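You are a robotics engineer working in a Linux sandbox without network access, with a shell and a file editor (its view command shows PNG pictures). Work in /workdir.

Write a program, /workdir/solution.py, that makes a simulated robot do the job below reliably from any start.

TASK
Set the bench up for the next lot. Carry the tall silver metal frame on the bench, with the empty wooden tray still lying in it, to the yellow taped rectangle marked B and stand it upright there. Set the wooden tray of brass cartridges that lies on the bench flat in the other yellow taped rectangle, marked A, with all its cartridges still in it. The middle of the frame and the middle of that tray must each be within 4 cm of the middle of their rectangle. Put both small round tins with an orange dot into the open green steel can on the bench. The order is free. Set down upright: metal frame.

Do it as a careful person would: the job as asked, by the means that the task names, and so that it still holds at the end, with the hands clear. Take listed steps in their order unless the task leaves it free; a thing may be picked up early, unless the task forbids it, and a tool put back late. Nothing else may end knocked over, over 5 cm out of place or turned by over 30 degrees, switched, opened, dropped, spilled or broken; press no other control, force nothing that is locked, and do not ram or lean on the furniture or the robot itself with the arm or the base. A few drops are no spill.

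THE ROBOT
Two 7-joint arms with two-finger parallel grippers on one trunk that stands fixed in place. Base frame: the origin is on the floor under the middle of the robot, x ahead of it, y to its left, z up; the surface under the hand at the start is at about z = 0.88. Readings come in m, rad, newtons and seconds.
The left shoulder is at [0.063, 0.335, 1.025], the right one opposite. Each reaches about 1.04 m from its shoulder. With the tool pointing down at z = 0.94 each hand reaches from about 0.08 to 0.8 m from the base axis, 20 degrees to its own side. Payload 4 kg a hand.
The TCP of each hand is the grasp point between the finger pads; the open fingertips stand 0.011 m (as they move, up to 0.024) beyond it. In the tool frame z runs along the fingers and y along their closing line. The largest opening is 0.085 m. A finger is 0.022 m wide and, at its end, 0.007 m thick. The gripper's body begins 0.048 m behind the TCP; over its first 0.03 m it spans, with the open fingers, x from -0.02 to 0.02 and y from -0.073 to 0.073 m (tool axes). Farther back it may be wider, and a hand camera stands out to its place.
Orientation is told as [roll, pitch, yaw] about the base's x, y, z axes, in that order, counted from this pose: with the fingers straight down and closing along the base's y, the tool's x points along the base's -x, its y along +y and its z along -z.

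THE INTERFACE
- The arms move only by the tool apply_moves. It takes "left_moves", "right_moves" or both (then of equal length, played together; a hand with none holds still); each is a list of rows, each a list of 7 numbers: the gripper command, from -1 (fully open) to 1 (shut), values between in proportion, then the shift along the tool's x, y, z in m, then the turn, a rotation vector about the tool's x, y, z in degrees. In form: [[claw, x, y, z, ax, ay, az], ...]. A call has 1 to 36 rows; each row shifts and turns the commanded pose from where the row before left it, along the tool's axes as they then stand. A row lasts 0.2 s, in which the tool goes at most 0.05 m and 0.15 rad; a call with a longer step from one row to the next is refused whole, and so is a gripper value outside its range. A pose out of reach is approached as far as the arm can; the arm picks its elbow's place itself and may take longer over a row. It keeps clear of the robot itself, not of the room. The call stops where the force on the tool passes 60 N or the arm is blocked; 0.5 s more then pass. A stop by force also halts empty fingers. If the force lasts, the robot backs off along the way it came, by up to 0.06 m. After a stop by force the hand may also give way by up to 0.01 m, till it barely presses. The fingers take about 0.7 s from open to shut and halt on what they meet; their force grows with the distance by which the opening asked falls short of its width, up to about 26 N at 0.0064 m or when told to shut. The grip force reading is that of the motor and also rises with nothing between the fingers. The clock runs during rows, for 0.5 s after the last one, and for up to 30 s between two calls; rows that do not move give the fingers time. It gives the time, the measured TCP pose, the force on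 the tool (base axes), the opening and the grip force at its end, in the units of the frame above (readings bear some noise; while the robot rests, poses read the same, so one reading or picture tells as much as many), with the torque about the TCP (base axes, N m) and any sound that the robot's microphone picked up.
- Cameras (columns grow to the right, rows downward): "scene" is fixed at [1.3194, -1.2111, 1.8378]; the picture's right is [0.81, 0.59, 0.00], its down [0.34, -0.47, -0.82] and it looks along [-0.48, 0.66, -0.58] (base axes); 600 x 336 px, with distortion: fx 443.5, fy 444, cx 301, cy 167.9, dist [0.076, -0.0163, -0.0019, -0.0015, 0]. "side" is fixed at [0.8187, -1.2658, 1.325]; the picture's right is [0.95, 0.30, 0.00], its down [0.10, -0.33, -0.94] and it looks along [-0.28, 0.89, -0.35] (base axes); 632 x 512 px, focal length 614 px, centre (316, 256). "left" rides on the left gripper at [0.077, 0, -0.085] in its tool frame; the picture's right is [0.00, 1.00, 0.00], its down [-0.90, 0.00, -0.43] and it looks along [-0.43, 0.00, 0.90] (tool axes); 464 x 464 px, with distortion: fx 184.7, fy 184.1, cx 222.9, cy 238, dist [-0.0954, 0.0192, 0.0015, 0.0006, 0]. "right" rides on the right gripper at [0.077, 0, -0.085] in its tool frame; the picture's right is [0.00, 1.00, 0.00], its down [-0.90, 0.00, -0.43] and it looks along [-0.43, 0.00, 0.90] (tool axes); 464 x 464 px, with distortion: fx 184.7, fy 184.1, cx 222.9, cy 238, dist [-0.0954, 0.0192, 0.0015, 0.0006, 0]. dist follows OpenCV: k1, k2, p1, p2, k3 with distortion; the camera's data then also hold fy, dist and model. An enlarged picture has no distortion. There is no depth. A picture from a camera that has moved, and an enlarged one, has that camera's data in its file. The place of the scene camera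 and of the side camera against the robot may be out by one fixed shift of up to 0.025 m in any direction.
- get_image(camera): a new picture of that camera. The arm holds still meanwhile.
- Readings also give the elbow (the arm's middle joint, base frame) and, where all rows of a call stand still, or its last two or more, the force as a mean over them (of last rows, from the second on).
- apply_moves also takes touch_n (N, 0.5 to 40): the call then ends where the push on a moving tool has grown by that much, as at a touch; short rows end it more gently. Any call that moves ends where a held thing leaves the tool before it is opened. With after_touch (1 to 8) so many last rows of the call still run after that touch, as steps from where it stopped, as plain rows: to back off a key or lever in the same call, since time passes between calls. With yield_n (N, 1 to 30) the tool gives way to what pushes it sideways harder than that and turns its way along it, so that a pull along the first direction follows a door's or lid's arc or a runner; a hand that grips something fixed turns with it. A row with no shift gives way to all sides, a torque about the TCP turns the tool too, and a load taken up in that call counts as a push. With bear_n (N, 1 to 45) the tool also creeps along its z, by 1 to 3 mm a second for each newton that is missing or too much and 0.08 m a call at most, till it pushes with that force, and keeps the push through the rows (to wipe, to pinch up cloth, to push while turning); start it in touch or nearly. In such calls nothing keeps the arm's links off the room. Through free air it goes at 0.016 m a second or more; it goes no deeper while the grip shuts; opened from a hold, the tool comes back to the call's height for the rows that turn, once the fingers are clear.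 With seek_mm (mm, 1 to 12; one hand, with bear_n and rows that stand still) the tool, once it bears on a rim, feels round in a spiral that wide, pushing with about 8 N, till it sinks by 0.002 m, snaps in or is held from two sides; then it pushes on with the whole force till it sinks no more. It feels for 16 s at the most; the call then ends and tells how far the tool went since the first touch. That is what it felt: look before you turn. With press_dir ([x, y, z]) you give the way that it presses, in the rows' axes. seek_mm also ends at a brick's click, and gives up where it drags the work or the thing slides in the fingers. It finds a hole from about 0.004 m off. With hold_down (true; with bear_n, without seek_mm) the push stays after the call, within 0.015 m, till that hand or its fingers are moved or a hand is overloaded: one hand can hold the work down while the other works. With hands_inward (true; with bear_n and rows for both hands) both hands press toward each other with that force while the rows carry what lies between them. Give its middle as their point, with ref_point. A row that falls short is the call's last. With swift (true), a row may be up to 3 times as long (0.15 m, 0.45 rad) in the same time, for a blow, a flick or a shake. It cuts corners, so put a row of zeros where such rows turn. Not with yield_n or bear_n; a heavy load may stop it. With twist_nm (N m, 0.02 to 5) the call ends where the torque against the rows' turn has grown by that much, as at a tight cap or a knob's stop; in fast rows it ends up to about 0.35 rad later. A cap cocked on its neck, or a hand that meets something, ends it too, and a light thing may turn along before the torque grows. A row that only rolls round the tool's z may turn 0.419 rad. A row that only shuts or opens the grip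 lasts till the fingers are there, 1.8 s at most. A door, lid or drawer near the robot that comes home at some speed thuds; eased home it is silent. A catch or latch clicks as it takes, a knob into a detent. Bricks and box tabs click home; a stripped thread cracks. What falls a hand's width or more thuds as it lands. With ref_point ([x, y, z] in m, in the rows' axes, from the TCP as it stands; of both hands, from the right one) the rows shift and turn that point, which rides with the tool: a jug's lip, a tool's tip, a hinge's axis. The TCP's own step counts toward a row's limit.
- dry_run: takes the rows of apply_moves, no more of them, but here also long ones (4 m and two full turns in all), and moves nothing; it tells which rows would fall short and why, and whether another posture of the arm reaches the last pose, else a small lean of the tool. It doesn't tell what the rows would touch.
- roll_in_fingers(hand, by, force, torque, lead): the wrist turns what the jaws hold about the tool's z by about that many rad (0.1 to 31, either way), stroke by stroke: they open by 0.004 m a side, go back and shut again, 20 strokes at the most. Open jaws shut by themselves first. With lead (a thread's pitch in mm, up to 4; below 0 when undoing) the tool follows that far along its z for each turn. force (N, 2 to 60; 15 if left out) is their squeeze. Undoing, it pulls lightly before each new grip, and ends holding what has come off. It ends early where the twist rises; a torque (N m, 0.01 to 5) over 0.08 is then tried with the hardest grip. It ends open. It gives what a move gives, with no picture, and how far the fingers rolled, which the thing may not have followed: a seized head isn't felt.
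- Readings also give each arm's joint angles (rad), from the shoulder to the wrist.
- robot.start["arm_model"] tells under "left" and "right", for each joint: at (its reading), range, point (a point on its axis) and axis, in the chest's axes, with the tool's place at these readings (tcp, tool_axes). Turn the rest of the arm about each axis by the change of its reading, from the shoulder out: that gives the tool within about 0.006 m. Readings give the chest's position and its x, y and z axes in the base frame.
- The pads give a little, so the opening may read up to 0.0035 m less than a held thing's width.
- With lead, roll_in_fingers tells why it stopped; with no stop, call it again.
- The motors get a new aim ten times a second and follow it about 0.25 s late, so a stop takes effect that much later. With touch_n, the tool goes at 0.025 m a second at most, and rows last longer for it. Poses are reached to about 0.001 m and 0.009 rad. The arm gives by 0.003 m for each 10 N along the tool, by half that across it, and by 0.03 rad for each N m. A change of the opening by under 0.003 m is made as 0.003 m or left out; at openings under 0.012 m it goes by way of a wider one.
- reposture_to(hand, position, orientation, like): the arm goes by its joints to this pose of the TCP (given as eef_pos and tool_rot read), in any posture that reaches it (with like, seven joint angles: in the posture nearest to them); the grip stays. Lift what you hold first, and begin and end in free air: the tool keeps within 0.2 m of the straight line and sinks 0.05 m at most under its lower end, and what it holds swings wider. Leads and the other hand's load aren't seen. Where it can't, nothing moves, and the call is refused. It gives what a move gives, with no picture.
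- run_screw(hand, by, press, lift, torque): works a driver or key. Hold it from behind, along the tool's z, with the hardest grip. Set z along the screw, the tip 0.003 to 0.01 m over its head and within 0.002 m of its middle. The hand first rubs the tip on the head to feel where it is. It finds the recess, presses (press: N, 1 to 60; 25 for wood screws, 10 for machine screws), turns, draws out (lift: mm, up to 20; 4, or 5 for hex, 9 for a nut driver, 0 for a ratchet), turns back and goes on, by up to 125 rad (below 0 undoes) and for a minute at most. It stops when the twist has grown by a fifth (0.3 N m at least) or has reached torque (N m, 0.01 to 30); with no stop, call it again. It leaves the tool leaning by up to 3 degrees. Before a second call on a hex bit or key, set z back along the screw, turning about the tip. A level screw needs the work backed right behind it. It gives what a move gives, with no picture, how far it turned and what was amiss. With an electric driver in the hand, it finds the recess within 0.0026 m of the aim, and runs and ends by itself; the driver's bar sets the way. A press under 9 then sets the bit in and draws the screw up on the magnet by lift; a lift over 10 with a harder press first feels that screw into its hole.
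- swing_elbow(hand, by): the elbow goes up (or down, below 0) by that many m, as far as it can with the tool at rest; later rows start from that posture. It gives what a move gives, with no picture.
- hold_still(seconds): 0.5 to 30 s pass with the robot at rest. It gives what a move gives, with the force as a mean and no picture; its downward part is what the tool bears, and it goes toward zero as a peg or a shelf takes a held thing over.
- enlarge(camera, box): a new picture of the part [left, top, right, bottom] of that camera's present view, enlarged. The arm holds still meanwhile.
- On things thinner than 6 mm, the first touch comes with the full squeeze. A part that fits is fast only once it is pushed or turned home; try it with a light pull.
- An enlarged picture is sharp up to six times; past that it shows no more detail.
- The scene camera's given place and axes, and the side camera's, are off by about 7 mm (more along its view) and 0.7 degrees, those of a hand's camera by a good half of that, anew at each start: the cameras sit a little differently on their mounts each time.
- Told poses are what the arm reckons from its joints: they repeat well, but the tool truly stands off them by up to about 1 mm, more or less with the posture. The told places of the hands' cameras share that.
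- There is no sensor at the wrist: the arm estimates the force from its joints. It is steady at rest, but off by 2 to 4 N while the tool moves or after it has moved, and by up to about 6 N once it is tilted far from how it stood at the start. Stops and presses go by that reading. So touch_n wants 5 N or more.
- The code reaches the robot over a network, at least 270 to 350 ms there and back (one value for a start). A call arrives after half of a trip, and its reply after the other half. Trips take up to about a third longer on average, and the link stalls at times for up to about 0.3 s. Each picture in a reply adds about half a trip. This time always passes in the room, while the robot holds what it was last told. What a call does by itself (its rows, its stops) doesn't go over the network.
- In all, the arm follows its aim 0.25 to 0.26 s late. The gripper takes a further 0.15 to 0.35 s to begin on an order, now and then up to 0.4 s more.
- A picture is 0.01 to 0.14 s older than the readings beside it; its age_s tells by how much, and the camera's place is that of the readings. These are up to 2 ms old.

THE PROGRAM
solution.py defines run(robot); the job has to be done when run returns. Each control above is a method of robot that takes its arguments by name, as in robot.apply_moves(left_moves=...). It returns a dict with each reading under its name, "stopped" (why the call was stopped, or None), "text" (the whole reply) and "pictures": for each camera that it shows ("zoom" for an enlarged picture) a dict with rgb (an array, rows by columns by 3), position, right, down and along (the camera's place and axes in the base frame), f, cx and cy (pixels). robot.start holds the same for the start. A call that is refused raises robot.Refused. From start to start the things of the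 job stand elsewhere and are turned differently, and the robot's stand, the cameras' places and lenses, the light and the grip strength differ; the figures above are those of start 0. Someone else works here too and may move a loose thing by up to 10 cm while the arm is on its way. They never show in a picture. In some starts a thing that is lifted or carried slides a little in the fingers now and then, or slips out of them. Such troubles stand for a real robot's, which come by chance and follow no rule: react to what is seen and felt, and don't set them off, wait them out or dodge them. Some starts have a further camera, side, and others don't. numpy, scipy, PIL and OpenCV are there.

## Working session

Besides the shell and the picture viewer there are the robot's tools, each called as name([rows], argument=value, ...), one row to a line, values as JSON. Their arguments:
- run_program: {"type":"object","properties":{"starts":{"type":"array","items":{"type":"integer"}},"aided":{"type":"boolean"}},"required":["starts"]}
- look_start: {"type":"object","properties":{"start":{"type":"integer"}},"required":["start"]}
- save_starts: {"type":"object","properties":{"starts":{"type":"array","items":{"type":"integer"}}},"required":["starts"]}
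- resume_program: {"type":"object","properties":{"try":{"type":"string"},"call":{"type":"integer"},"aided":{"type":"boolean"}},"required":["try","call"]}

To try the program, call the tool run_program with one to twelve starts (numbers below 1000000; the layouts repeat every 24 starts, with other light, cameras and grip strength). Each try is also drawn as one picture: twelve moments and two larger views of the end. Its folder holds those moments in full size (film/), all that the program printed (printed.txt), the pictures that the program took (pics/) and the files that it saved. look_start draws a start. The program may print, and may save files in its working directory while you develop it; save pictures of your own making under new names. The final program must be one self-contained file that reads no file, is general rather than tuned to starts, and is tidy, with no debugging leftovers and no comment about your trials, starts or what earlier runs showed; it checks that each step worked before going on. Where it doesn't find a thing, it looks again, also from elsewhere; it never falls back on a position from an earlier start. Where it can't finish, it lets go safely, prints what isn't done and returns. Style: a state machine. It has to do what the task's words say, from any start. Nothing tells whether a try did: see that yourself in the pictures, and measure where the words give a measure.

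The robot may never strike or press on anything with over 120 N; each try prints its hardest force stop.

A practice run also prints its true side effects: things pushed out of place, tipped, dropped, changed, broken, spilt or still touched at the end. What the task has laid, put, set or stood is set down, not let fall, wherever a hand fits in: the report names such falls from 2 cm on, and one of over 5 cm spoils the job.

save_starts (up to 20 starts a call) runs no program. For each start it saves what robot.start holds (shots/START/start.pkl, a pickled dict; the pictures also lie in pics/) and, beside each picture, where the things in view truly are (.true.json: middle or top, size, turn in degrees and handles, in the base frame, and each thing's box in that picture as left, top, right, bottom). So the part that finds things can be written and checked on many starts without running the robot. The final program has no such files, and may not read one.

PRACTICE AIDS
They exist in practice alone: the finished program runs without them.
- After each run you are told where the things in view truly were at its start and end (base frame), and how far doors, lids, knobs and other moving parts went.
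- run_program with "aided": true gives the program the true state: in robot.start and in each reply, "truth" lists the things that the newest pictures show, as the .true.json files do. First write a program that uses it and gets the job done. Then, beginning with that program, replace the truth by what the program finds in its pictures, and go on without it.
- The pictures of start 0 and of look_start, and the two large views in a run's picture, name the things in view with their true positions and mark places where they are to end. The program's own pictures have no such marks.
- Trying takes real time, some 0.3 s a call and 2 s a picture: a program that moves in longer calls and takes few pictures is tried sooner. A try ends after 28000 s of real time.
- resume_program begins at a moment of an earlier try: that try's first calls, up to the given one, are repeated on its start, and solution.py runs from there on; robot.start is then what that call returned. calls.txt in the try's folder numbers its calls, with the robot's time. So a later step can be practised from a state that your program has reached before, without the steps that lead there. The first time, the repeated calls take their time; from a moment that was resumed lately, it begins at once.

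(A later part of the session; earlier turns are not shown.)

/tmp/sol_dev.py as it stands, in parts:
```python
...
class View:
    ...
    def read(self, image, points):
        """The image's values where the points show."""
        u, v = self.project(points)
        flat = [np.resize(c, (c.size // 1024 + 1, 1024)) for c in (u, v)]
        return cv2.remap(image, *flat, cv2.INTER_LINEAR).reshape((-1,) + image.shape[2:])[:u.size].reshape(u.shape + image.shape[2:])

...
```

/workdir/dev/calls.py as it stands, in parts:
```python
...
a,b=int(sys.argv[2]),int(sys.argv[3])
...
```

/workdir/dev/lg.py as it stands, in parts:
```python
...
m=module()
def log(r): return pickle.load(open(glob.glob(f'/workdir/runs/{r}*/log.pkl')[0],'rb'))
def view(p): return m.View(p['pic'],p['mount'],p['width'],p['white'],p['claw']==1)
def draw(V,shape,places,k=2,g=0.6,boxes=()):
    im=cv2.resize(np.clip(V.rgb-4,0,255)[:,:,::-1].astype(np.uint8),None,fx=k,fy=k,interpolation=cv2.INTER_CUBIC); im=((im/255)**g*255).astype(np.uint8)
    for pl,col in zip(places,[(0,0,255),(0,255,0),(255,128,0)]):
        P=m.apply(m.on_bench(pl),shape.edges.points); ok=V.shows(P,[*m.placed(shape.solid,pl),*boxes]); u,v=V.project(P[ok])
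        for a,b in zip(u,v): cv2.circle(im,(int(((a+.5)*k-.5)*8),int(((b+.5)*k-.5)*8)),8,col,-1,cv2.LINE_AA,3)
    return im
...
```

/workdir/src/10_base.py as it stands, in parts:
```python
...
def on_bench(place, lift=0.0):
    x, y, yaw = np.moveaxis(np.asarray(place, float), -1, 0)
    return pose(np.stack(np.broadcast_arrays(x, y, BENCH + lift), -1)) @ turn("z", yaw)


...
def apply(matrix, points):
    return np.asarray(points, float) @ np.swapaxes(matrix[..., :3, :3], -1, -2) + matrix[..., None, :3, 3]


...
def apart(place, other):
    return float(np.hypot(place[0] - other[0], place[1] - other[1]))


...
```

```bash
cd /workdir; cat src/80_job.py
```

```text
# --------------------------------------------------------------------------------- the state machine

class Job:
    """Each state is a method that returns the next state; a Setback in any of them leads to `recover`."""

    # Postures high over the bench; the first joint counts outward. The first one gives the usual survey.
    OVERLOOKS = [(-0.05, -0.26, -0.26, 0.91, 0.07, 1.84, -0.18)]
    PARKED = np.array([-1.05, -0.26, -0.26, 0.91, 0.07, 1.84, -0.18])
    MOST_SETBACKS = 3
    TOUCH = 10                  # N

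    def __init__(self, robot):
        readings = dict(robot.start)
        self.robot, self.scene = robot, Scene()
        self.hands = [Hand(robot, readings, name) for name in ("left", "right")]
        self.plan = None        # the piece of work under way
        self.place = None       # where the thing was last seen
        self.grip = None        # the tool's pose in the axes of the thing that it has taken
        self.way_out = []       # tool poses that lead the working hand back into free air
        self.setbacks = 0

    def run(self):
        state = self.calibrate
        while state:
            try:
                state = state()
            except Setback as setback:
                self.setbacks += 1
                print(f"Setback in {state.__name__}: {setback}")
                state = self.recover if self.setbacks < self.MOST_SETBACKS + 4 else self.finish

    # States that look and decide

    def calibrate(self):
        """The open fingers show how each camera sits on its hand."""
        for hand in self.hands:
            hand.reposture(np.array(self.OVERLOOKS[0]))
            hand.mount_error, _ = find_mount_error([self.robot.start["pictures"][hand.name], hand.picture()])
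        return self.survey

    def survey(self):
        for hand in self.hands:
            hand.open_to(OPEN)
            self.travel(hand, np.array(self.OVERLOOKS[0]))
        self.scene.begin_survey()
        self.scene.update([hand.look() for hand in self.hands], self.hands)
        return self.choose

    def choose(self):
        """The tins go first, while there is the most room round the can."""
        self.plan = None
        if self.scene.not_done() and self.setbacks < self.MOST_SETBACKS:
            for planner in (self.plan_tin, self.plan_frame, self.plan_tray):
                plans = planner()
                if plans:
                    self.plan = plans[0]
                    return self.measure_can if self.plan.style is TIN_PICK else self.approach
        return self.finish

    def measure_can(self):
        """The hand only just fits into the can, so look at it from close by and from two sides."""
        hand, scene = self.plan.hand, self.scene
        self.park_other_hand()
        if scene.can_views:
            known = fit(CAN_SHAPE, scene.can_views, scene.can, 0.016, 0.07, placed(FRAME_HULL, scene.frame))
            if known.quality > 0.4:
                scene.can = known.place
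                return self.approach
        rim = on_bench(scene.can, CAN_RIM)[:3, 3]
        scene.can_views = []
        for azimuths in ((0.9, 1.2, 0.6), (-0.1, -0.4, -0.7, 0.2)):
            posture = hand.viewpoint(rim, list(product(azimuths, (-0.7, -0.45), (0.38, 0.46))), self.obstacles(hand))
            if posture is not None:
                self.travel(hand, posture)
                scene.can_views.append(hand.look())
        scene.can, quality = fit(CAN_SHAPE, scene.can_views, scene.can, 0.02, 0.09, placed(FRAME_HULL, scene.frame))
        if quality < 0.35:
            scene.can_views = []
            raise Setback("the can is not where the survey showed it")
        return self.approach

    # States that move things

    def approach(self):
        self.park_other_hand()
        self.plan.hand.open_to(self.plan.style.opening)
        self.travel(self.plan.hand, self.plan.posture)
        if self.plan.style is FRAME_CARRY:
            self.plan.hand.set_elbow(self.plan.posture)
        return self.grasp

    def grasp(self):
        """Close in by stages, with a new look at the thing before each, and a last one before the jaws shut."""
        hand, style, option = self.plan.hand, self.plan.style, self.plan.option
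        self.place = self.plan.start
        for before, after in ((1, 0.55), (0.55, 0)):
            self.place = self.relocate(hand.look())
            grip = on_bench(self.place) @ option.grip
            self.way_out = drawn_back(grip, style.standoff * np.linspace(0, 1, 5))
            hand.follow(drawn_back(grip, style.standoff * np.array([before, after])), touch_n=self.TOUCH)
        self.place = self.relocate(hand.look())
        hand.shut()
        if not hand.holds(style):
            raise Setback(f"the jaws closed to {hand.width:.3f} m, not on the {style.thing}")
        self.grip = np.linalg.inv(on_bench(self.place)) @ hand.aim
        return {"tin": self.bring_tin, "frame": self.carry_frame, "tray": self.slide_tray}[style.thing]

    def bring_tin(self):
        hand, scene = self.plan.hand, self.scene
        self.tin_in_tool = np.linalg.inv(hand.tool) @ on_bench(self.place, TIN_HEIGHT / 2)
        self.tin_in_tool[1, 3] = 0
        scene.tins = [tin for tin in scene.tins if tin is not self.plan.start]
        self.leave()
        self.check_hold()
        self.entry_way = self.can_entry().search(hand.posture)
        self.travel(hand, self.entry_way[0], tin_spheres(self.tin_in_tool), lambda points: points[:, 0] > min(0.4, self.place[0] - 0.02))
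        self.check_hold()
        return self.lower_tin

    def lower_tin(self):
        hand, scene = self.plan.hand, self.scene
        seen = fit(CAN_SHAPE, [hand.look()], scene.can, 0.02, 0.09, placed(FRAME_HULL, scene.frame))
        scene.can = seen.place
        entry = self.can_entry()
        self.entry_way = entry.refine(self.entry_way)
        path = hand.arm.tool(polyline(self.entry_way, 4))
        self.way_out = path[::-1]
        hand.follow(path, touch_n=self.TOUCH)
        self.check_hold()
        hand.open_to(entry.RELEASE_WIDTH)
        self.grip = None
        scene.tins_in_can.append(np.array([*entry.tin_at(self.entry_way[-1])[:2], 0]))
        self.leave()
        hand.look()
        return self.survey

    def carry_frame(self):
        hand = self.plan.hand
        path = on_bench(course(self.place, self.plan.option), self.plan.style.lift) @ self.grip
        hand.follow(path[0], 0.005)
        self.check_hold()
        hand.follow(path[1:], 0.012)
        self.check_hold()
        return self.put_down

    def slide_tray(self):
        """The tray is too heavy to be lifted by a wall, so it stays flat on the bench all the way."""
        self.plan.hand.follow(on_bench(course(self.place, self.plan.option)) @ self.grip, 0.01)
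        self.check_hold()
        return self.put_down

    def put_down(self):
        """Lower the thing on to the bench where it is, let the bench take its weight over, and let go."""
        hand, style = self.plan.hand, self.plan.style
        thing = hand.aim @ np.linalg.inv(self.grip)
        place = np.array([*thing[:2, 3], np.arctan2(thing[1, 0], thing[0, 0])])
        standing, self.grip = on_bench(place) @ self.grip, None
        self.way_out = drawn_back(standing, style.standoff * np.linspace(0, 1, 5))
        if style.lift:
            with suppress(Touch):
                hand.follow(standing, 0.004, touch_n=35)
        hand.open_to(style.opening)
        setattr(self.scene, style.thing, place)
        self.leave()
        return self.survey

    # States that end things

    def recover(self):
        """Let go safely and get clear; the survey then shows how things stand."""
        if self.plan is None:
            return self.survey
        hand, style = self.plan.hand, self.plan.style
        if self.grip is not None and style is not TIN_PICK:
            return self.put_down
        if hand.claw == 1:
            hand.open_to(min(style.opening, CanEntry.RELEASE_WIDTH) if style is TIN_PICK else style.opening)
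        self.grip = None
        self.leave()
        return self.survey

    def finish(self):
        for text in self.scene.not_done():
            print("Not done:", text)
        if not self.scene.not_done():
            print("The bench is set up.")

    # Planning

    def plans(self, hand, style, start, options, thing):
        """Plans to move `thing` from `start`, where it stands or will stand."""
        other = self.other(hand)
        return plan_handling(hand, style, start, options, self.scene.obstacles(thing) + other.arm.as_obstacles(self.PARKED))

    def plan_tin(self):
        scene = self.scene
        if scene.can is None or scene.frame is None:
            return []
        hand = self.hands[int(scene.can[1] < 0)]
        return by_cost(self.plans(hand, TIN_PICK, tin, tin_options(tin), tin) for tin in scene.tins)

    def plan_frame(self):
        """Straight to B if a level hand can take the frame as it stands; else first to where one can."""
        frame, spots = self.scene.frame, self.scene.spots
        if frame is None or not spots or self.scene.in_place(frame, "B"):
            return []

        def carries(start):
            return by_cost(self.plans(hand, FRAME_CARRY, start, frame_carry_options(start, spots["B"], hand.side), frame)
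                           for hand in self.hands)

        best = carries(frame)[:1]
        if best and best[0].cost < 7:
            return best
        turns = by_cost(self.plans(hand, FRAME_TURN, frame, frame_turn_options(frame, spots["B"]), frame) for hand in self.hands)
        stands = {}
        for plan in turns:
            stands.setdefault(tuple(plan.option.goal), plan)
        for plan in stands.values():
            onward = carries(plan.option.goal)
            if onward:
                best = by_cost([best, [plan._replace(cost=onward[0].cost + 1)]])
                if onward[0].cost < 6:
                    break
        return best

    def plan_tray(self):
        tray, spots = self.scene.tray, self.scene.spots
        if tray is None or not spots or self.scene.in_place(tray, "A"):
            return []
        return by_cost(self.plans(hand, TRAY_SLIDE, tray, tray_options(tray, spots["A"]), tray) for hand in self.hands)

    def can_entry(self):
        hand, scene = self.plan.hand, self.scene
        around = [box for box in scene.obstacles(scene.can) if distances(on_bench(scene.can, 0.2)[:3, 3], [box]) < 0.5]
        return CanEntry(hand.arm, scene.can, self.tin_in_tool, around, scene.tins_in_can)

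    # Steps that several states share

    def other(self, hand):
        return self.hands[hand is self.hands[0]]

    def park_other_hand(self):
        self.travel(self.other(self.plan.hand), self.PARKED)

    def obstacles(self, hand):
        other = self.other(hand)
        return self.scene.obstacles() + other.arm.as_obstacles(other.posture)

    def travel(self, hand, posture, *load):
        hand.travel(posture, self.obstacles(hand), *load)

    def leave(self):
        """Follow the way out, from its point nearest to the tool."""
        if len(self.way_out):
            hand = self.plan.hand
            nearest = np.argmin(np.linalg.norm(self.way_out[:, :3, 3] - hand.tool[:3, 3], axis=1))
            hand.follow(self.way_out[nearest + 1:], 0.015)
        self.way_out = []

    def check_hold(self):
        if not self.plan.hand.holds(self.plan.style):
            raise Setback(f"the {self.plan.style.thing} has left the jaws")

    def relocate(self, view):
        style = self.plan.style
        if style is TIN_PICK:
            found = find_tins([view], self.place, (0.02, 0.02))
        else:
            found = [fit(style.shape, [view], self.place, 0.02, 0.1)]
        if not found:
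            raise Setback(f"the {style.thing} has been moved")
        return found[0].place


def run(robot):
    Job(robot).run()
```

```bash
cd /workdir; cat src/30_view.py src/40_find.py
```

```text
# ------------------------------------------------------------------------------------------ pictures

CAMERA_MOUNT = pose([0.077, 0, -0.085]) @ turn("y", np.radians(-25.5)) @ turn("z", np.pi / 2)
Edges = namedtuple("Edges", "points directions")


def blurred(image, sigma):
    return cv2.GaussianBlur(image, (0, 0), sigma) if sigma else image


class View:
    """A picture from a hand camera, which can be read at points in the room."""

    def __init__(self, picture, mount_error, opening, white=None, holding=False):
        self.rgb = picture["rgb"].astype(np.float32) + 4
        self.pose = pose(picture["position"], np.stack([picture[k] for k in ("right", "down", "along")], 1)) @ mount_error
        self.focal = np.array([picture["f"], picture.get("fy", picture["f"])], np.float32)
        self.centre = np.array([picture["cx"], picture["cy"]], np.float32)
        self.lens = np.array(picture.get("dist", np.zeros(5)), np.float32)
        self.opening, self.holding, self.layers = opening, holding, {}
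        self.white = self.bench_colour() if white is None else white

    def rays(self, points):
        """Sideways and downward slopes of the rays to the points; far off the picture for points behind."""
        local = (points - self.pose[:3, 3]).astype(np.float32) @ self.pose[:3, :3].astype(np.float32)
        depth = np.maximum(local[..., 2], 1e-3)
        return np.clip(local[..., 0] / depth, -3, 3), np.clip(local[..., 1] / depth, -3, 3)

    def project(self, points):
        x, y = self.rays(points)
        k1, k2, p1, p2, k3 = self.lens
        r = x * x + y * y
        scale = 1 + r * (k1 + r * (k2 + r * k3))
        return (self.centre[0] + self.focal[0] * (x * scale + 2 * p1 * x * y + p2 * (r + 2 * x * x)),
                self.centre[1] + self.focal[1] * (y * scale + p1 * (r + 2 * y * y) + 2 * p2 * x * y))

    def shows(self, points, boxes=()):
        """Which points are in the picture and hidden neither by the gripper nor by the boxes."""
        (u, v), (x, y) = self.project(points), self.rays(points)
        seen = (u > 2) & (u < self.rgb.shape[1] - 3) & (v > 2) & (v < self.rgb.shape[0] - 3)
        aside = np.abs(x) - self.opening / 0.236
        between_fingers = (aside < -0.1) & (y < 0.55) & (not self.holding)
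        seen &= between_fingers | (y < np.clip(1.2 * (aside - 0.13), 0, 0.3) + (-0.04 if self.holding else 0.06))
        for box in boxes:
            inverse = np.linalg.inv(box.pose)
            eye = apply(inverse, [self.pose[:3, 3]])[0]
            sight, half = apply(inverse, points) - eye + 1e-9, np.maximum(box.half + box.radius - 0.001, 1e-4)
            crossings = np.sort([(-half - eye) / sight, (half - eye) / sight], axis=0)
            seen &= np.maximum(crossings[0].max(-1), 0) > np.minimum(crossings[1].min(-1), 1)
        return seen

    def read(self, image, points):
        """The image's values where the points show."""
        u, v = self.project(points)
        flat = [np.resize(c, (c.size // 1024 + 1, 1024)) for c in (u, v)]
        return cv2.remap(image, *flat, cv2.INTER_LINEAR).reshape((-1,) + image.shape[2:])[:u.size].reshape(u.shape + image.shape[2:])

    def bench_colour(self):
        points = bench_grid((0.45, 0.9), (-0.6, 0.6), 0.02, 0)
        colours = self.read(self.rgb, points)[self.shows(points)]
        return np.median(colours[colours.sum(1) >= np.percentile(colours.sum(1), 30)], axis=0)

    def layer(self, name, blur=0.0):
        """An image derived from the picture, its colours taken against those of the bench."""
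        if (name, blur) not in self.layers:
            self.layers[name, blur] = blurred(self.layer(name), blur) if blur else self.derive(name)
        return self.layers[name, blur]

    def derive(self, name):
        colour = blurred(self.rgb / self.white, 0.7)
        red, green, blue = np.moveaxis(np.log(colour), 2, 0)
        light, warmth = colour.mean(2), red - blue
        if name == "edges":         # strength times the cosine and sine of twice the edge's direction
            dx, dy = (cv2.Sobel(colour, -1, *order, scale=1 / 8) for order in ((1, 0), (0, 1)))
            tensor = np.dstack([(dx * dx - dy * dy).mean(2), 2 * (dx * dy).mean(2)])
            slope = np.linalg.norm(tensor, axis=2) ** 0.5 + 1e-6
            return tensor / (slope * (slope + 0.03 * (blurred(light, 6) + 0.3)))[..., None]
        if name == "dark":
            return np.clip((0.55 - light) / 0.2, 0, 1) * (green - red > -0.08)
        if name == "wood":
            return np.clip((warmth - 0.2) / 0.2, 0, 1) * np.clip((green - blue - 0.08) / 0.1, 0, 1) * (light > 0.2)
        if name == "tape":
            return np.clip((green - blue - 0.08) / 0.25, 0, 1) * (red - green < 0.15) * (light > 0.6)
        return {"light": light, "warmth": warmth, "copper": red - 2 * green + blue}[name]

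    def edge_strength(self, edges, blur):
        """How well the picture shows an edge that runs the right way, from -1 to 1, at each edge point."""
        (u, v), (u_on, v_on) = self.project(edges.points), self.project(edges.points + 0.002 * edges.directions)
        du, dv = u_on - u, v_on - v
        field = self.read(self.layer("edges", blur), edges.points)
        return (field[..., 0] * (dv * dv - du * du) - field[..., 1] * 2 * du * dv) / (du * du + dv * dv + 1e-9)

    def pixels_per_metre(self, point):
        return float(self.focal[0] / np.linalg.norm(point - self.pose[:3, 3]))


def bench_grid(xs, ys, step, height):
    x, y = np.meshgrid(np.arange(xs[0], xs[1] + 1e-9, step), np.arange(ys[0], ys[1] + 1e-9, step), indexing="ij")
    return np.stack([x, y, np.full_like(x, BENCH + height)], -1)


def lines(segments, spacing):
    """Edge points along straight segments."""
    points, directions = [], []
    for a, b in np.array(segments, float):
        count = max(2, round(np.linalg.norm(b - a) / spacing))
        points.append(a + np.outer((np.arange(count) + 0.5) / count, b - a))
        directions.append(np.tile(unit(b - a), (count, 1)))
    return Edges(np.concatenate(points), np.concatenate(directions))


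def box_segments(*boxes):
    corners = np.array(list(product(SIDES, repeat=3)))
    pairs = [(a, b) for a in range(8) for b in range(a) if np.abs(corners[a] - corners[b]).sum() == 2]
    return [apply(box.pose, corners[list(pair)] * box.half) for box in boxes for pair in pairs]


def moved(edges, matrices):
    return Edges(apply(matrices, edges.points), edges.directions @ np.swapaxes(matrices[..., :3, :3], -1, -2))


def grid_round(middle, reach, step):
    counts = np.round(np.divide(reach, np.maximum(step, 1e-9)))
    axes = [size * np.arange(-count, count + 1) for size, count in zip(step, counts)]
    return np.asarray(middle) + np.stack(np.meshgrid(*axes, indexing="ij"), -1).reshape(-1, len(axes))


def best_of(score, candidates):
    values = np.concatenate([score(candidates[k:k + 2000]) for k in range(0, len(candidates), 2000)])
    return candidates[np.argmax(values)], float(values.max())


def climb(score, start, step, halvings):
    """Go uphill on ever finer grids."""
    step, best, value = np.array(step, float), np.array(start, float), 0.0
    for _ in range(halvings):
        for _ in range(4):
            before, (best, value) = best, best_of(score, grid_round(best, 2 * step, step))
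            if (np.abs(best - before) <= 1.5 * step).all():
                break
        step /= 2
    return best, value


def find_mount_error(pictures):
    """How a hand camera truly sits, from where the open finger pads show in its pictures."""
    inner, outer, tip, root = OPEN / 2, OPEN / 2 + 0.0065, 0.011, -0.0265
    segments = [[(x, side * y, z) for x, y, z in ends] for side in SIDES for ends in (
        ((-0.011, inner, root), (-0.011, inner, tip)), ((0.011, inner, root), (0.011, inner, tip)),
        ((0.011, outer, root), (0.011, outer, tip)), ((-0.011, inner, tip), (0.011, inner, tip)),
        ((0.011, inner, tip), (0.011, outer, tip)), ((0.011, inner, root), (0.011, outer, root)))]
    pads = moved(lines(segments, 0.002), np.linalg.inv(CAMERA_MOUNT))
    views = [View(picture, np.eye(4), OPEN, picture["rgb"].mean((0, 1)).astype(np.float32)) for picture in pictures]
    for view in views:
        view.pose = np.eye(4)

    def error_of(values):
        return pose(values[..., :3]) @ turn("z", values[..., 3])

    def score(candidates, blur):
        edges = moved(pads, np.linalg.inv(error_of(candidates)))
        return sum(view.edge_strength(edges, blur).mean(-1) for view in views) / len(views)

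    rough, _ = best_of(lambda c: score(c, 1.2), grid_round(np.zeros(4), (0.01, 0.01, 0.015, 0), (0.001, 0.001, 0.0015, 0)))
    fine, quality = climb(lambda c: score(c, 0), rough, (0.0005, 0.0005, 0.001, 0.004), 3)
    return error_of(fine), quality


# ------------------------------------------------------------------------------------- finding things

Shape = namedtuple("Shape", "edges solid")
Sighting = namedtuple("Sighting", "place quality")

TRAY_SHAPE = Shape(lines(box_segments(*TRAY), 0.006), TRAY)
FRAME_SHAPE = Shape(lines(box_segments(FRAME_BLOCK, *FRAME_ENDS) * 2 + box_segments(FRAME_TRAY), 0.008), FRAME)
LID_OUTLINE = [((0.002, 0.081 * s, z), (0.302, 0.081 * s, z)) for s in SIDES for z in (-0.0065, 0.016)]
LID_OUTLINE += [((x, -0.081, -0.0065), (x, 0.081, -0.0065)) for x in (0.002, 0.302)]
LID_SHEETS = [span((0.002, 0.302), (-0.081, 0.081), (-0.0065, 0), LID_AXES),
              *(span((0.002, 0.302), (0.078 * s, 0.081 * s), (-0.0065, 0.016), LID_AXES) for s in SIDES)]
CAN_SHAPE = Shape(lines([*box_segments(CAN_BODY), *apply(LID_AXES, LID_OUTLINE)], 0.01), [CAN_BODY, *LID_SHEETS])
RING = np.array([heading(angle) for angle in np.arange(40) * np.pi / 20])
TIN_RINGS = np.vstack([RING * 0.0078, RING[::2] * 0.023])         # round the dot and round the top
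TIN_SHAPE = Shape(Edges(TIN_RINGS + [0, 0, TIN_HEIGHT], unit(np.cross(TIN_RINGS, [0, 0, 1]))), [])

MAP_STEP = 0.005
MAP = bench_grid((0.2, 1.1), (-0.85, 0.85), MAP_STEP, 0)[..., :2]


def bench_map(views, name, height, boxes=(), unseen=0.0):
    """A layer of each view, laid out on a level plane at this height over the bench."""
    points = np.dstack([MAP, np.full(MAP.shape[:2], BENCH + height)])
    return np.array([np.where(view.shows(points, boxes), view.read(view.layer(name), points), unseen) for view in views], np.float32)


def match_rectangle(field, half, yaws, hollow=None, surround=0.02):
    """Where a rectangle (or a band `hollow` wide along its edge) stands out most from what surrounds it."""
    x, y = np.meshgrid(*[np.arange(-42, 43) * MAP_STEP] * 2, indexing="ij")
    best = Sighting(None, -np.inf)
    for yaw in yaws:
        outside = np.maximum(np.abs(x * np.cos(yaw) + y * np.sin(yaw)) - half[0], np.abs(y * np.cos(yaw) - x * np.sin(yaw)) - half[1])
        on = (outside <= 0) & (outside >= -(hollow or 1))
        off = (outside < surround) & (outside > -(hollow or 1) - surround) & ~on
        response = cv2.filter2D(field, -1, on / on.sum() - off / off.sum(), borderType=cv2.BORDER_CONSTANT)
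        cell = np.unravel_index(np.argmax(response), response.shape)
        if response[cell] > best.quality:
            best = Sighting(np.array([*MAP[cell], yaw]), float(response[cell]))
    return best


def map_clear_of(boxes, margin):
    return distances(np.dstack([MAP, np.full(MAP.shape[:2], BENCH + 0.01)]), boxes).min(-1) > margin


def fit(shape, views, place, reach=0.02, swing=0.12, boxes=()):
    """The place near `place` at which the shape's edges match the pictures best."""
    def scorer(near, blur):
        seen = [view.shows(moved(shape.edges, on_bench(near)).points, [*placed(shape.solid, near), *boxes]) for view in views]
        parts = [(view, Edges(*(values[shown] for values in shape.edges))) for view, shown in zip(views, seen) if shown.any()]
        count = max(sum(shown.sum() for shown in seen), 0.15 * len(shape.edges.points))
        return lambda places: np.zeros(len(places)) + sum(
            view.edge_strength(moved(edges, on_bench(places)), round(blur * view.pixels_per_metre(on_bench(place)[:3, 3]), 1)).sum(-1)
            for view, edges in parts) / count

    yaw_step = 0.035 if swing else 0.0
    rough, _ = best_of(scorer(place, 0.004), grid_round(place, (reach, reach, swing), (0.004, 0.004, yaw_step)))
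    fine, _ = climb(scorer(rough, 0.001), rough, (0.002, 0.002, yaw_step / 2), 2)
    return Sighting(*climb(scorer(fine, 0), fine, (0.0008, 0.0008, yaw_step / 6), 3))


def find_spots(views):
    """The two taped rectangles, the left one first."""
    tape, spots = bench_map(views, "tape", 0).max(0), []
    for _ in range(2):
        spot = match_rectangle(tape, SPOT_HALF + TAPE_WIDTH, np.radians(np.arange(-9, 10, 1.5)), TAPE_WIDTH, 0.012)
        if spot.quality < 0.15:
            return None
        spots.append(spot.place)
        tape *= map_clear_of(placed([Box(np.eye(4), np.array([*SPOT_HALF, 1]))], spot.place), TAPE_WIDTH + 0.012)
    return sorted(spots, key=lambda spot: -spot[1])


def read_letter(view, spot):
    """The letter inside a rectangle, told by its holes: one in an A, two in a B."""
    inside = bench_grid(*(SPOT_HALF[:, None] + TAPE_WIDTH) * [-1, 1], 0.0006, -BENCH)
    light = view.read(view.layer("light"), apply(on_bench(spot), inside))
    ground = cv2.morphologyEx(blurred(light, 2), cv2.MORPH_CLOSE, np.ones((45, 45), np.uint8))
    ground = np.minimum(ground, cv2.medianBlur(np.uint8(np.clip(100 * ground, 0, 255)), 91) / 100)
    for threshold in (0.65, 0.75, 0.55):
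        contours, tree = cv2.findContours(np.uint8(light < threshold * ground), cv2.RETR_CCOMP, cv2.CHAIN_APPROX_NONE)
        for index, contour in enumerate(contours):
            left, top, width, height = cv2.boundingRect(contour)
            if not (28 < width < 52 and 34 < height < 54 and ground[top:top + height, left:left + width].min() > 0.6):
                continue
            holes = sum(parent == index and cv2.contourArea(other) > 20 for other, parent in zip(contours, tree[0, :, 3]))
            filled = cv2.contourArea(cv2.convexHull(contour)) / (width * height)
            if holes == 1 and filled < 0.7:
                return "A"
            if holes == 2 and filled > 0.78:
                return "B"
    return None


def find_tray(views):
    """The tray of cartridges, roughly: wood and brass, and the brass makes it far more striped than the empty tray."""
    wood = [cv2.morphologyEx(image, cv2.MORPH_CLOSE, np.ones((3, 3))) for image in bench_map(views, "wood", 0.02)]
    stripes = [np.clip(blurred(np.abs(image - blurred(image, 2)), 2) / 0.12, 0, 1) for image in bench_map(views, "light", 0.02)]
    return match_rectangle(np.multiply(wood, stripes).max(0), TRAY_HALF, np.radians(np.arange(0, 180, 6)))


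def bullet_bias(views, tray):
    """Above zero if the copper bullets of the even slots point to the tray's -x, below zero if to its +x."""
    slots = np.array([-4, -3, -2, -1, 1, 2, 3, 4])
    points = np.array([[[(end * x, slot * SLOT_PITCH + y, 0.019) for x in (0.036, 0.042, 0.048, 0.054) for y in (-0.002, 0, 0.002)]
                        for end in SIDES] for slot in slots])
    points = apply(on_bench(tray), points)
    bias = 0.0
    for view in views:
        copper = view.read(view.layer("copper"), points).mean(2)
        bias += ((copper[:, 0] - copper[:, 1]) * np.where(slots % 2, 1, -1) * view.shows(points).all((1, 2))).mean()
    return float(bias)


def find_frame(views, tray):
    """The frame, first roughly by the wood of the empty tray in it."""
    wood = bench_map(views, "wood", 0.02).max(0) * map_clear_of(placed(TRAY, tray), 0.015)
    rough = match_rectangle(wood, TRAY_HALF, np.radians(np.arange(0, 180, 6)))
    return fit(FRAME_SHAPE, views, rough.place, 0.032, 0.25)


def find_can(views, boxes):
    """The can, first roughly as the place at which its body and its lid look dark from everywhere."""
    dark = bench_map(views, "dark", 0.09, boxes, unseen=1.0).min(0)
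    middles = MAP[::3, ::3][dark[::3, ::3] > 0.5]
    if not len(middles):
        return Sighting(None, 0.0)
    inside = outline_points([box._replace(half=np.maximum(box.half - 0.012, 0)) for box in (CAN_BODY, CAN_LID)])

    def darkness(places):
        points = apply(on_bench(places), inside)
        return sum(np.where(view.shows(points, boxes), view.read(view.layer("dark", 1.5), points), 0.75).mean(-1) for view in views)

    yaws = [end + skew for end in (0, np.pi) for skew in np.radians(np.arange(-42, 43, 6))]
    rough, _ = best_of(darkness, np.array([(*middle, yaw) for middle in middles for yaw in yaws]))
    return fit(CAN_SHAPE, views, rough, 0.036, 0.14, boxes)


def find_dots(views, middle, reach, boxes=()):
    """Places with an orange dot in a grey disc of a tin's size, the clearest first."""
    step = 0.002
    points = bench_grid(*(middle[k] + np.multiply(SIDES, reach[k] + 0.03) for k in (0, 1)), step, TIN_HEIGHT)
    offsets = np.stack(np.meshgrid(*[np.arange(-12, 13) * step] * 2, indexing="ij"), -1)
    radius, sector = np.linalg.norm(offsets, axis=2), (np.arctan2(offsets[..., 1], offsets[..., 0]) // (np.pi / 3)) % 6

    def mean_over(image, mask):
        return cv2.filter2D(image, -1, mask / mask.sum())

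    response = np.zeros(points.shape[:2], np.float32)
    for view in views:
        warmth = view.read(view.layer("warmth"), points)
        round_it = np.array([mean_over(warmth, (radius > 0.015) & (radius < 0.023) & (sector == k)) for k in range(6)])
        contrast = mean_over(warmth, radius < 0.007) - round_it.max(0) - np.maximum(round_it.mean(0) - 0.08, 0)
        response = np.maximum(response, contrast * view.shows(points, boxes))
    peaks = (response == cv2.dilate(response, np.ones((31, 31)))) & (response > 0.08)
    found = [Sighting(np.array([*points[cell][:2], 0]), float(response[cell])) for cell in zip(*np.nonzero(peaks))]
    return sorted(found, key=lambda sighting: -sighting.quality)


def find_tins(views, middle, reach, boxes=()):
    """The tins with an orange dot in a close or an enlarged view."""
    dots = [dot for dot in find_dots(views, middle, reach, boxes) if dot.quality > 0.2]
    tins = [fit(TIN_SHAPE, views, dot.place, 0.008, 0, boxes) for dot in dots[:4]]
    return [tin for tin in tins if tin.quality > 0.4]
```

```bash
cd /workdir; cat dev/tail.py dev/mk.py dev/t_plan.py dev/lg.py dev/calls.py dev/ed.py dev/par.sh dev/truth.py; git add -A src dev >/dev/null 2>&1; git commit -qm "state at context 4" ; git log --oneline | head
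```

```text
# ---- development logging
import pickle, time, traceback
LOG = {"pics": [], "calls": [], "events": []}
NOW = {"state": "", "job": None, "truth": {}}
def _place(t): return np.array([*t.get("centre", t.get("top"))[:2], np.radians(t.get("yaw", 0))])
def _truth(kind):
    T = NOW["truth"]
    if kind == "can":
        t = T.get("can lid")
        if not t: return [_place(t) - [-0.004 * ("centre" in t), 0, np.pi / 2] for n, t in T.items() if "steel can" in n]
        piv, c = np.array(t["pivot"][:2]), np.array(t["centre"][:2]); ax = np.array(t["axis"][:2]); d = unit([ax[1], -ax[0]])
        return [np.array([*(piv - 0.151 * d), np.arctan2(d[1], d[0])])]
    key = {"frame": "metal frame", "tray": "part-filled", "tin": "orange", "A": "taped spot A", "B": "taped spot B"}[kind]
    return [_place(t) for n, t in T.items() if n.startswith(key)]
def _err(kind, p):
    ts = _truth(kind)
    if p is None: return kind + ":None"
    if not ts: return kind + ":?"
    t = min(ts, key=lambda t: apart(t, p))
    return "%s(%.0f %.0f" % (kind, *(1e3 * (p[:2] - t[:2]))) + (")" if kind in ("tin", "A", "B") else " %.1f)" % np.degrees(wrap(p[2] - t[2], np.pi if kind == "frame" else 2 * np.pi)))
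class Proxy:
    def __init__(s, robot): s.r, s.start, s.Refused = robot, robot.start, robot.Refused; s.note(robot.start)
    def note(s, o):
        for t in o.get("truth") or []: NOW["truth"][t["name"] + (str(np.round(t["centre"], 2)) if "tin" in t["name"] else "")] = t
    def __getattr__(s, name):
        def call(**kw):
            o = getattr(s.r, name)(**kw); s.note(o); job = NOW["job"]
            if o.get("pictures") and job:
                hand = job.hands[kw["camera"] == "right"]; sc = job.scene
                LOG["pics"].append(dict(state=NOW["state"], n=len(LOG["calls"]) + 1, hand=hand.name, zoom=name == "enlarge", pic=next(iter(o["pictures"].values())), width=hand.width, claw=hand.claw,
                    mount=hand.mount_error, white=hand.white, truth={k: _truth(k) for k in ("frame", "tray", "tin", "can", "A", "B")}, style=job.plan and (job.plan.style.thing, job.plan.style.width),
                    scene=dict(frame=sc.frame, tray=sc.tray, can=sc.can, tins=list(sc.tins), inside=list(sc.tins_in_can), place=getattr(job, "place", None))))
            LOG["calls"].append((NOW["state"], name, kw, {k: v for k, v in o.items() if k not in ("pictures", "truth")}))
            if o.get("stopped"): print("  stop@%d" % len(LOG["calls"]), NOW["state"], o["stopped"][:150])
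            if "heard" in o["text"]: print("  @%d" % len(LOG["calls"]), NOW["state"], [l for l in o["text"].splitlines() if "heard" in l][0][-60:])
            return o
        return call
def _wrap(name):
    f = getattr(Job, name)
    def g(self):
        NOW["state"], NOW["job"] = name, self; n0 = len(LOG["calls"]); r = f(self); sc = self.scene
        if name == "survey" and NOW["truth"]: print("@%d survey" % n0, *[_err(k, p) for k, p in [("frame", sc.frame), ("tray", sc.tray), ("can", sc.can)] + [("tin", t) for t in sc.tins]])
        if name == "choose" and self.plan and r.__name__ != "finish": print(" plan", self.plan.style.thing, self.plan.style.width, self.plan.hand.name, "%.1f" % self.plan.cost, end=";")
        if name == "measure_can" and NOW["truth"]: print(" ", _err("can", sc.can), end=";")
        if name == "lower_tin":
            e = self.can_entry(); print(" entry room", np.round(np.multiply(e.room(self.entry_way), 1e3)), "drop %.3f" % e.drop(self.entry_way[-1]), _err("can", sc.can), end=";")
        return r
    g.__name__ = name; setattr(Job, name, g)
for _n in STATES: _wrap(_n)
_rel = Job.relocate
def _relocate(self, *a):
    p = _rel(self, *a)
    if NOW["truth"]: print(" ", _err(self.plan.style.thing, p), end="")
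    return p
Job.relocate = _relocate
def run(robot):
    t0 = time.time(); c0 = time.process_time()
    try: Job(Proxy(robot)).run()
    except Exception: print(traceback.format_exc()[-900:])
    LOG["start"] = robot.start; pickle.dump(LOG, open("log.pkl", "wb"))
    print("calls", len(LOG["calls"]), "real %.0f cpu %.0f" % (time.time() - t0, time.process_time() - c0))
import sys,re; sys.path.insert(0,'/workdir/dev')
from build import source
s=source()
if 'final' not in sys.argv:
    job=s[s.index('class Job'):]; job=job[job.index('# States that look'):job.index('# Planning')]
    s+='\nSTATES = %r\n'%re.findall(r'def (\w+)\(self\)',job)+open('/workdir/dev/tail.py').read()
compile(s,'solution.py','exec'); open('/workdir/solution.py','w').write(s); print(len(s.splitlines()),'lines')
import sys,time,types; sys.path.insert(0,'/workdir/dev')
from lg import *; from truth import *; from feas import canpose
def pl(p): return np.array([p[0],p[1],np.radians(p[2]) if len(p)>2 else 0])
def job_for(s):
    st=dict(surv(s)['start']); t=truth(s)
    for h in ('left','right'): st[h+'_joint angles']=list(m.Job.OVERLOOKS[0])
    J=m.Job(types.SimpleNamespace(start=st)); S=J.scene
    S.can=pl(canpose(s)); S.frame=pl(t['frame']); S.tray=pl(t['tray']); B=np.array([*t['B'][:2],0]); A=np.array([*t['A'][:2],0])
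    S.tins=[pl(x) for x in t['tins']]; S.rectangles=[B,A]; S.spots={'A':A,'B':B}; return J
def lever(p):
    T=m.on_bench(m.course(p.start,p.option),p.style.lift); P=np.concatenate([m.drawn_back(m.on_bench(p.start)@p.option.grip,p.style.standoff*np.linspace(1,0,4)),T@p.option.grip])
    w,_=p.hand.arm.track(p.posture[None],P[None]); return p.hand.arm.wrist_lever(w[0,4:],T[:,:3,3]).max()
if __name__=='__main__':
  for s in map(int,sys.argv[1].split(',')):
    J=job_for(s); S=J.scene; out=[]; t0=time.time()
    while S.tins:
        P=J.plan_tin()
        if not P: out.append('tin NONE'); S.tins=[]; break
        out.append('tin %.1f'%P[0].cost); S.tins=[t for t in S.tins if t is not P[0].start]
    for k in range(3):
        P=J.plan_frame()
        if not P:
            if not S.in_place(S.frame,'B'): out.append('frame NONE')
            break
        p=P[0]; S.frame=p.option.goal; out.append('%s %s %.1f lev %.3f'%('turn' if p.style is m.FRAME_TURN else 'carry',p.hand.name[0],p.cost,lever(p))+(' (%.2f %.2f %.0f)'%(*S.frame[:2],np.degrees(m.wrap(S.frame[2],np.pi))) if p.style is m.FRAME_TURN else ' skew %.0f'%np.degrees(m.wrap(S.frame[2]-np.pi/2,np.pi))))
    P=J.plan_tray(); out.append('tray %s %.1f'%(P[0].hand.name[0],P[0].cost) if P else 'tray NONE')
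    print(s,' | '.join(out),'%.0fs'%(time.time()-t0),flush=True)
import sys,pickle,glob,numpy as np,cv2; sys.path.insert(0,'/workdir/dev')
np.set_printoptions(suppress=True,linewidth=200,precision=4)
from build import module; from mont import mont
m=module()
def log(r): return pickle.load(open(glob.glob(f'/workdir/runs/{r}*/log.pkl')[0],'rb'))
def view(p): return m.View(p['pic'],p['mount'],p['width'],p['white'],p['claw']==1)
def draw(V,shape,places,k=2,g=0.6,boxes=()):
    im=cv2.resize(np.clip(V.rgb-4,0,255)[:,:,::-1].astype(np.uint8),None,fx=k,fy=k,interpolation=cv2.INTER_CUBIC); im=((im/255)**g*255).astype(np.uint8)
    for pl,col in zip(places,[(0,0,255),(0,255,0),(255,128,0)]):
        P=m.apply(m.on_bench(pl),shape.edges.points); ok=V.shows(P,[*m.placed(shape.solid,pl),*boxes]); u,v=V.project(P[ok])
        for a,b in zip(u,v): cv2.circle(im,(int(((a+.5)*k-.5)*8),int(((b+.5)*k-.5)*8)),8,col,-1,cv2.LINE_AA,3)
    return im
def err(p,t,per=2*np.pi): return '(%3.0f %3.0f %4.1f)'%((p[0]-t[0])*1e3,(p[1]-t[1])*1e3,np.degrees(m.wrap(p[2]-t[2],per)))
import sys,pickle,glob,numpy as np
np.set_printoptions(suppress=True,linewidth=200)
L=pickle.load(open(glob.glob(f'/workdir/runs/{sys.argv[1]}*/log.pkl')[0],'rb'))
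a,b=int(sys.argv[2]),int(sys.argv[3])
for n,(st,name,kw,o) in enumerate(L['calls'],1):
    if a<=n<=b:
        h=kw.get('hand') or kw.get('camera') or ('left' if 'left_moves' in kw else 'right')
        if h+'_eef_pos' in o: print(n,st,name[:5],h[0],len(kw.get(h+'_moves',[])),'t',o['t'],o[h+'_eef_pos'],np.round(o[h+'_tool_rot'],3),'F',o[h+'_contact_force'],'w',o[h+'_gripper_width'],*(['q',np.round(o[h+'_joint angles'],2)] if len(sys.argv)>4 else []),(o['stopped'] or '')[:60])
        else: print(n,st,name,h)
def sub(f,a,b):
    f='/workdir/'+f; s=open(f).read(); assert s.count(a)==1,(f,a,s.count(a)); open(f,'w').write(s.replace(a,b))
def between(f,a,b,new):
    f='/workdir/'+f; s=open(f).read(); assert s.count(a)==1,(f,a,s.count(a)); i=s.index(a); j=s.index(b,i) if b else len(s); open(f,'w').write(s[:i]+new+s[j:])
#!/bin/bash
export OMP_NUM_THREADS=1 OPENBLAS_NUM_THREADS=1
cd /workdir
python3 $1 ${2:-0,1,2,3,4,5,6,7,8,9,10,11} > v/f1.txt 2>&1 &
python3 $1 ${3:-12,13,14,15,16,17,18,19,20,21,22,23} > v/f2.txt 2>&1
wait; cat v/f1.txt v/f2.txt
import pickle,glob,json,numpy as np
from surv import surv
def truth(s):
    s=s%24
    T=list(surv(s)['truth'])
    for f in glob.glob(f'/workdir/shots/{s}/pics/*.true.json'): T+=json.load(open(f))['things']
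    o={'tins':[]}
    for t in T:
        n=t['name']
        if n=='metal frame': o['frame']=(*t['centre'][:2],t['yaw'])
        elif n=='part-filled wooden tray': o['tray']=(*t['centre'][:2],t['yaw'])
        elif n=='taped spot A': o['A']=(*t['top'][:2],t['yaw'])
        elif n=='taped spot B': o['B']=(*t['top'][:2],t['yaw'])
        elif n.startswith('orange'):
            if tuple(t['centre'][:2]) not in o['tins']: o['tins'].append(tuple(t['centre'][:2]))
        elif n=='can lid': o['lid']=(t['pivot'],t['axis'],t['centre'])
        elif 'can' in n and 'latch' not in n: o['can']=(*t.get('centre',t.get('top'))[:2],t['yaw']); o['canraw']=t
    return obash: git: command not found
bash: git: command not found
```

```bash
cd /workdir; mkdir -p old/c4 && cp src/*.py old/c4/; python3 dev/mk.py; cat dev/build.py; ls runs
```

```text
1494 lines
import glob,types,sys
def source(skip=()): return ''.join(open(f).read() for f in sorted(glob.glob('/workdir/src/*.py')) if not any(k in f for k in skip))
def module():
    m=types.ModuleType('sol'); open('/tmp/sol_dev.py','w').write(source()); exec(compile(source(),'/tmp/sol_dev.py','exec'),m.__dict__); return m
003_start1
004_start1
005_start1
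006_start0
006_start19
006_start7
007_start1
007_start10
007_start11
007_start12
007_start13
007_start2
007_start3
007_start4
007_start5
007_start6
007_start8
007_start9
008_start14
008_start15
008_start16
008_start17
008_start18
008_start20
008_start21
008_start22
008_start23
009_start1
010_start1
011_start1
012_start1
013_start1
014_start1
```

run_program(starts=[1], aided=true)

```text
start 1: the program ran to its end; ended at 321 s after 138 calls; force stops 0; side effects: none; picture: runs/015_start1/film.png
truly, at the start (base frame, m): metal frame middle [0.515, 0.041, 1.045], turned 30.0 degrees; taped spot B top [0.8, 0.07, 0.88], turned -90.0 degrees; part-filled wooden tray middle [0.643, -0.529, 0.893], turned -147.0 degrees; taped spot A top [0.8, -0.2, 0.88], turned -90.0 degrees; orange-dot desiccant tin middle [0.476, 0.313, 0.887], turned 11.0 degrees; lot 2208 steel can top [0.8, 0.31, 0.883], turned 90.0 degrees; orange-dot desiccant tin middle [0.555, 0.503, 0.887], turned 153.0 degrees; empty wooden tray middle [0.515, 0.041, 0.897], turned 30.0 degrees
truly, at the end (base frame, m): metal frame middle [0.515, 0.041, 1.045], turned 30.0 degrees; taped spot B top [0.8, 0.07, 0.88], turned -90.0 degrees; part-filled wooden tray middle [0.643, -0.529, 0.893], turned -147.0 degrees; taped spot A top [0.8, -0.2, 0.88], turned -90.0 degrees; orange-dot desiccant tin middle [0.746, 0.291, 0.891], turned -25.0 degrees; lot 2208 steel can top [0.8, 0.31, 0.883], turned 90.0 degrees; orange-dot desiccant tin middle [0.804, 0.293, 0.891], turned 92.0 degrees
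truly, parts that move: bench scale tare button slides from 0 (shut) to 2 (open) mm: -0 at the start, -0 to -0 on the way, -0 at the end; left bench drawer slides from 0 (shut) to 360 (open) mm: 0 at the start, 0 to 0 on the way, 0 at the end; can lid turns from 0 (shut) to 103 (open) degrees: 103 at the start, 103 to 103 on the way, 103 at the end; can latch turns from 0 (shut) to 70 (open) degrees: -0 at the start, -0 to -0 on the way, -0 at the end
@4 survey frame(2 3 -0.1) tray(4 4 0.5) can(5 4 0.4) tin(5 1) tin(4 1)
 plan tin 0.051 left 1.0;  can(7 2 0.1);  tin(1 1)  tin(1 1)  tin(0 0) entry room [ 9. 33.] drop 0.010 can(7 0 0.3);@33 survey frame(2 3 0.3) tray(4 4 0.5) can(4 4 0.3) tin(4 1)
 plan tin 0.051 left 1.2;  can(7 2 0.1);  tin(1 1)  tin(0 1)  tin(0 1) entry room [ 9. 36.] drop 0.012 can(8 0 0.3);@64 survey frame(1 3 0.4) tray(4 4 0.5) can(4 4 0.4)
 plan frame 0.057 left 4.1;  frame(-3 -16 -5.8)  frame(-2 -8 -0.8)  frame(4 -6 4.8)Setback in grasp: the jaws closed to 0.065 m, not on the frame
@86 survey frame(2 3 0.1) tray(4 4 0.5) can(2 4 0.3)
 plan frame 0.057 left 4.1;  frame(-2 -13 -4.0)  frame(-2 -7 -0.8)  frame(-12 -1 -8.7)Setback in grasp: the jaws closed to 0.064 m, not on the frame
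@108 survey frame(2 3 0.4) tray(4 4 0.5) can(4 4 0.7)
 plan frame 0.057 left 4.1;  frame(-3 -18 -6.1)  frame(-3 -8 -1.2)  frame(1 -5 2.6)Setback in grasp: the jaws closed to 0.066 m, not on the frame
@130 survey frame(2 3 0.0) tray(4 4 0.4) can(3 4 0.5)
Not done: the frame is not seen standing in B
Not done: the tray of cartridges is not seen lying in A
calls 138 real 266 cpu 39
```

```bash
cd /workdir; cat > dev/v1.py <<'E'
from lg import *
L=log(sys.argv[1]); ims=[]
P=[p for p in L['pics'] if p['state']==sys.argv[2] and p['style'][0]==sys.argv[3]][int(sys.argv[4]):int(sys.argv[5])]
for p in P:
    V=view(p); sh={'frame':m.FRAME_SHAPE,'tray':m.TRAY_SHAPE,'tin':m.TIN_SHAPE}[sys.argv[3]]
    t=min(p['truth'][sys.argv[3]],key=lambda t:m.apart(t,p['scene']['place']))
    ims.append(draw(V,sh,[t],k=1.2))
cv2.imwrite('/workdir/v/a.png',np.hstack(ims))
E
python3 dev/v1.py 015 grasp frame 0 3; python3 dev/calls.py 015 72 86
```

```text
72 survey enlarge right
73 approach repos r 0 t 179.4 [0.3204, -0.4018, 1.4333] [-0.003  0.654  2.636] F [0.1, 0.9, -0.9] w 0.0852 
74 approach repos r 0 t 181.8 [0.2539, -0.518, 1.4332] [-0.003  0.654  2.141] F [0.7, 0.2, -0.7] w 0.0852 
75 approach repos l 0 t 183.9 [0.4344, 0.2177, 1.2528] [0.03  0.272 2.937] F [-0.3, 1.1, 1.6] w 0.0852 
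76 approach repos l 0 t 186.6 [0.4311, 0.1855, 1.1152] [0.324 0.068 2.77 ] F [-0.4, -1.4, 2.6] w 0.0852 
77 approach repos l 0 t 189.2 [0.363, 0.1198, 1.1134] [0.943 0.206 2.791] F [-0.9, 0.0, 3.8] w 0.0852 
78 approach repos l 0 t 192.1 [0.4798, 0.1507, 1.1816] [ 1.571  0.    -2.855] F [1.1, -0.2, 3.8] w 0.0852 
79 grasp get_image left
80 grasp apply l 4 t 196.3 [0.4955, 0.0859, 1.1805] [ 1.569  0.    -2.965] F [2.3, 1.8, 4.9] w 0.0852 
81 grasp get_image left
82 grasp apply l 4 t 200.5 [0.5072, 0.0341, 1.1808] [ 1.569  0.    -2.873] F [1.3, 1.8, 4.3] w 0.0852 
83 grasp get_image left
84 grasp apply l 1 t 203.0 [0.5066, 0.0353, 1.1819] [ 1.569  0.    -2.871] F [-0.9, 3.6, 6.3] w 0.0653 
85 recover apply l 1 t 204.6 [0.5074, 0.0347, 1.1808] [ 1.569  0.    -2.88 ] F [1.1, 1.1, 4.2] w 0.0848 
86 recover apply l 8 t 207.1 [0.4782, 0.1409, 1.1813] [ 1.569  0.    -2.876] F [0.8, -0.3, 3.5] w 0.0848 
```

View /workdir/v/a.png

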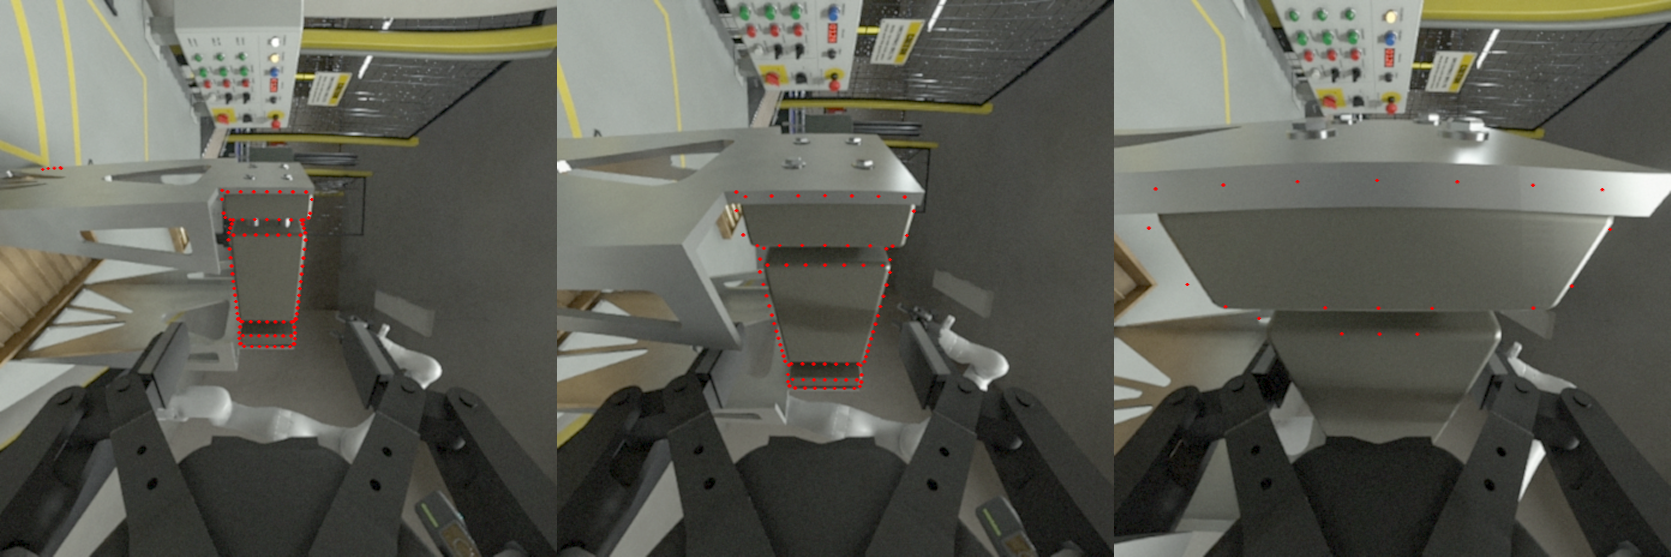

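```bash
cd /workdir; cat > dev/v2.py <<'E'
from lg import *
# rectify level views on the plane local y = const
L=log('015'); P=[p for p in L['pics'] if p['state']=='grasp' and p['style'][0]=='frame'][:3]
ims=[]
for p,y in ((P[0],0.066),(P[1],0.038),(P[1],0.032)):
    V=view(p); t=p['truth']['frame'][0]; k=0.0004
    xs=np.arange(-0.1,0.1,k); zs=np.arange(0.35,0.12,-k); X,Z=np.meshgrid(xs,zs)
    pts=m.apply(m.on_bench(t),np.stack([X,np.full_like(X,y),Z],-1))
    im=np.clip(V.read(V.rgb,pts)-4,0,255)[...,::-1].astype(np.uint8).copy(); im=((im/255)**0.7*255).astype(np.uint8)
    for x in np.arange(-0.1,0.1,0.01):
        for z in np.arange(0.35,0.12,-0.01): cv2.circle(im,(int(round((x+0.1)/k)),int(round((0.35-z)/k))),1,(0,0,255) if abs(x)>1e-6 and abs(z-0.3)>1e-6 else (0,255,0),-1)
    ims.append(im)
cv2.imwrite('/workdir/v/a.png',np.hstack(ims))
E
python3 dev/v2.py
```

```text
(no output)
```

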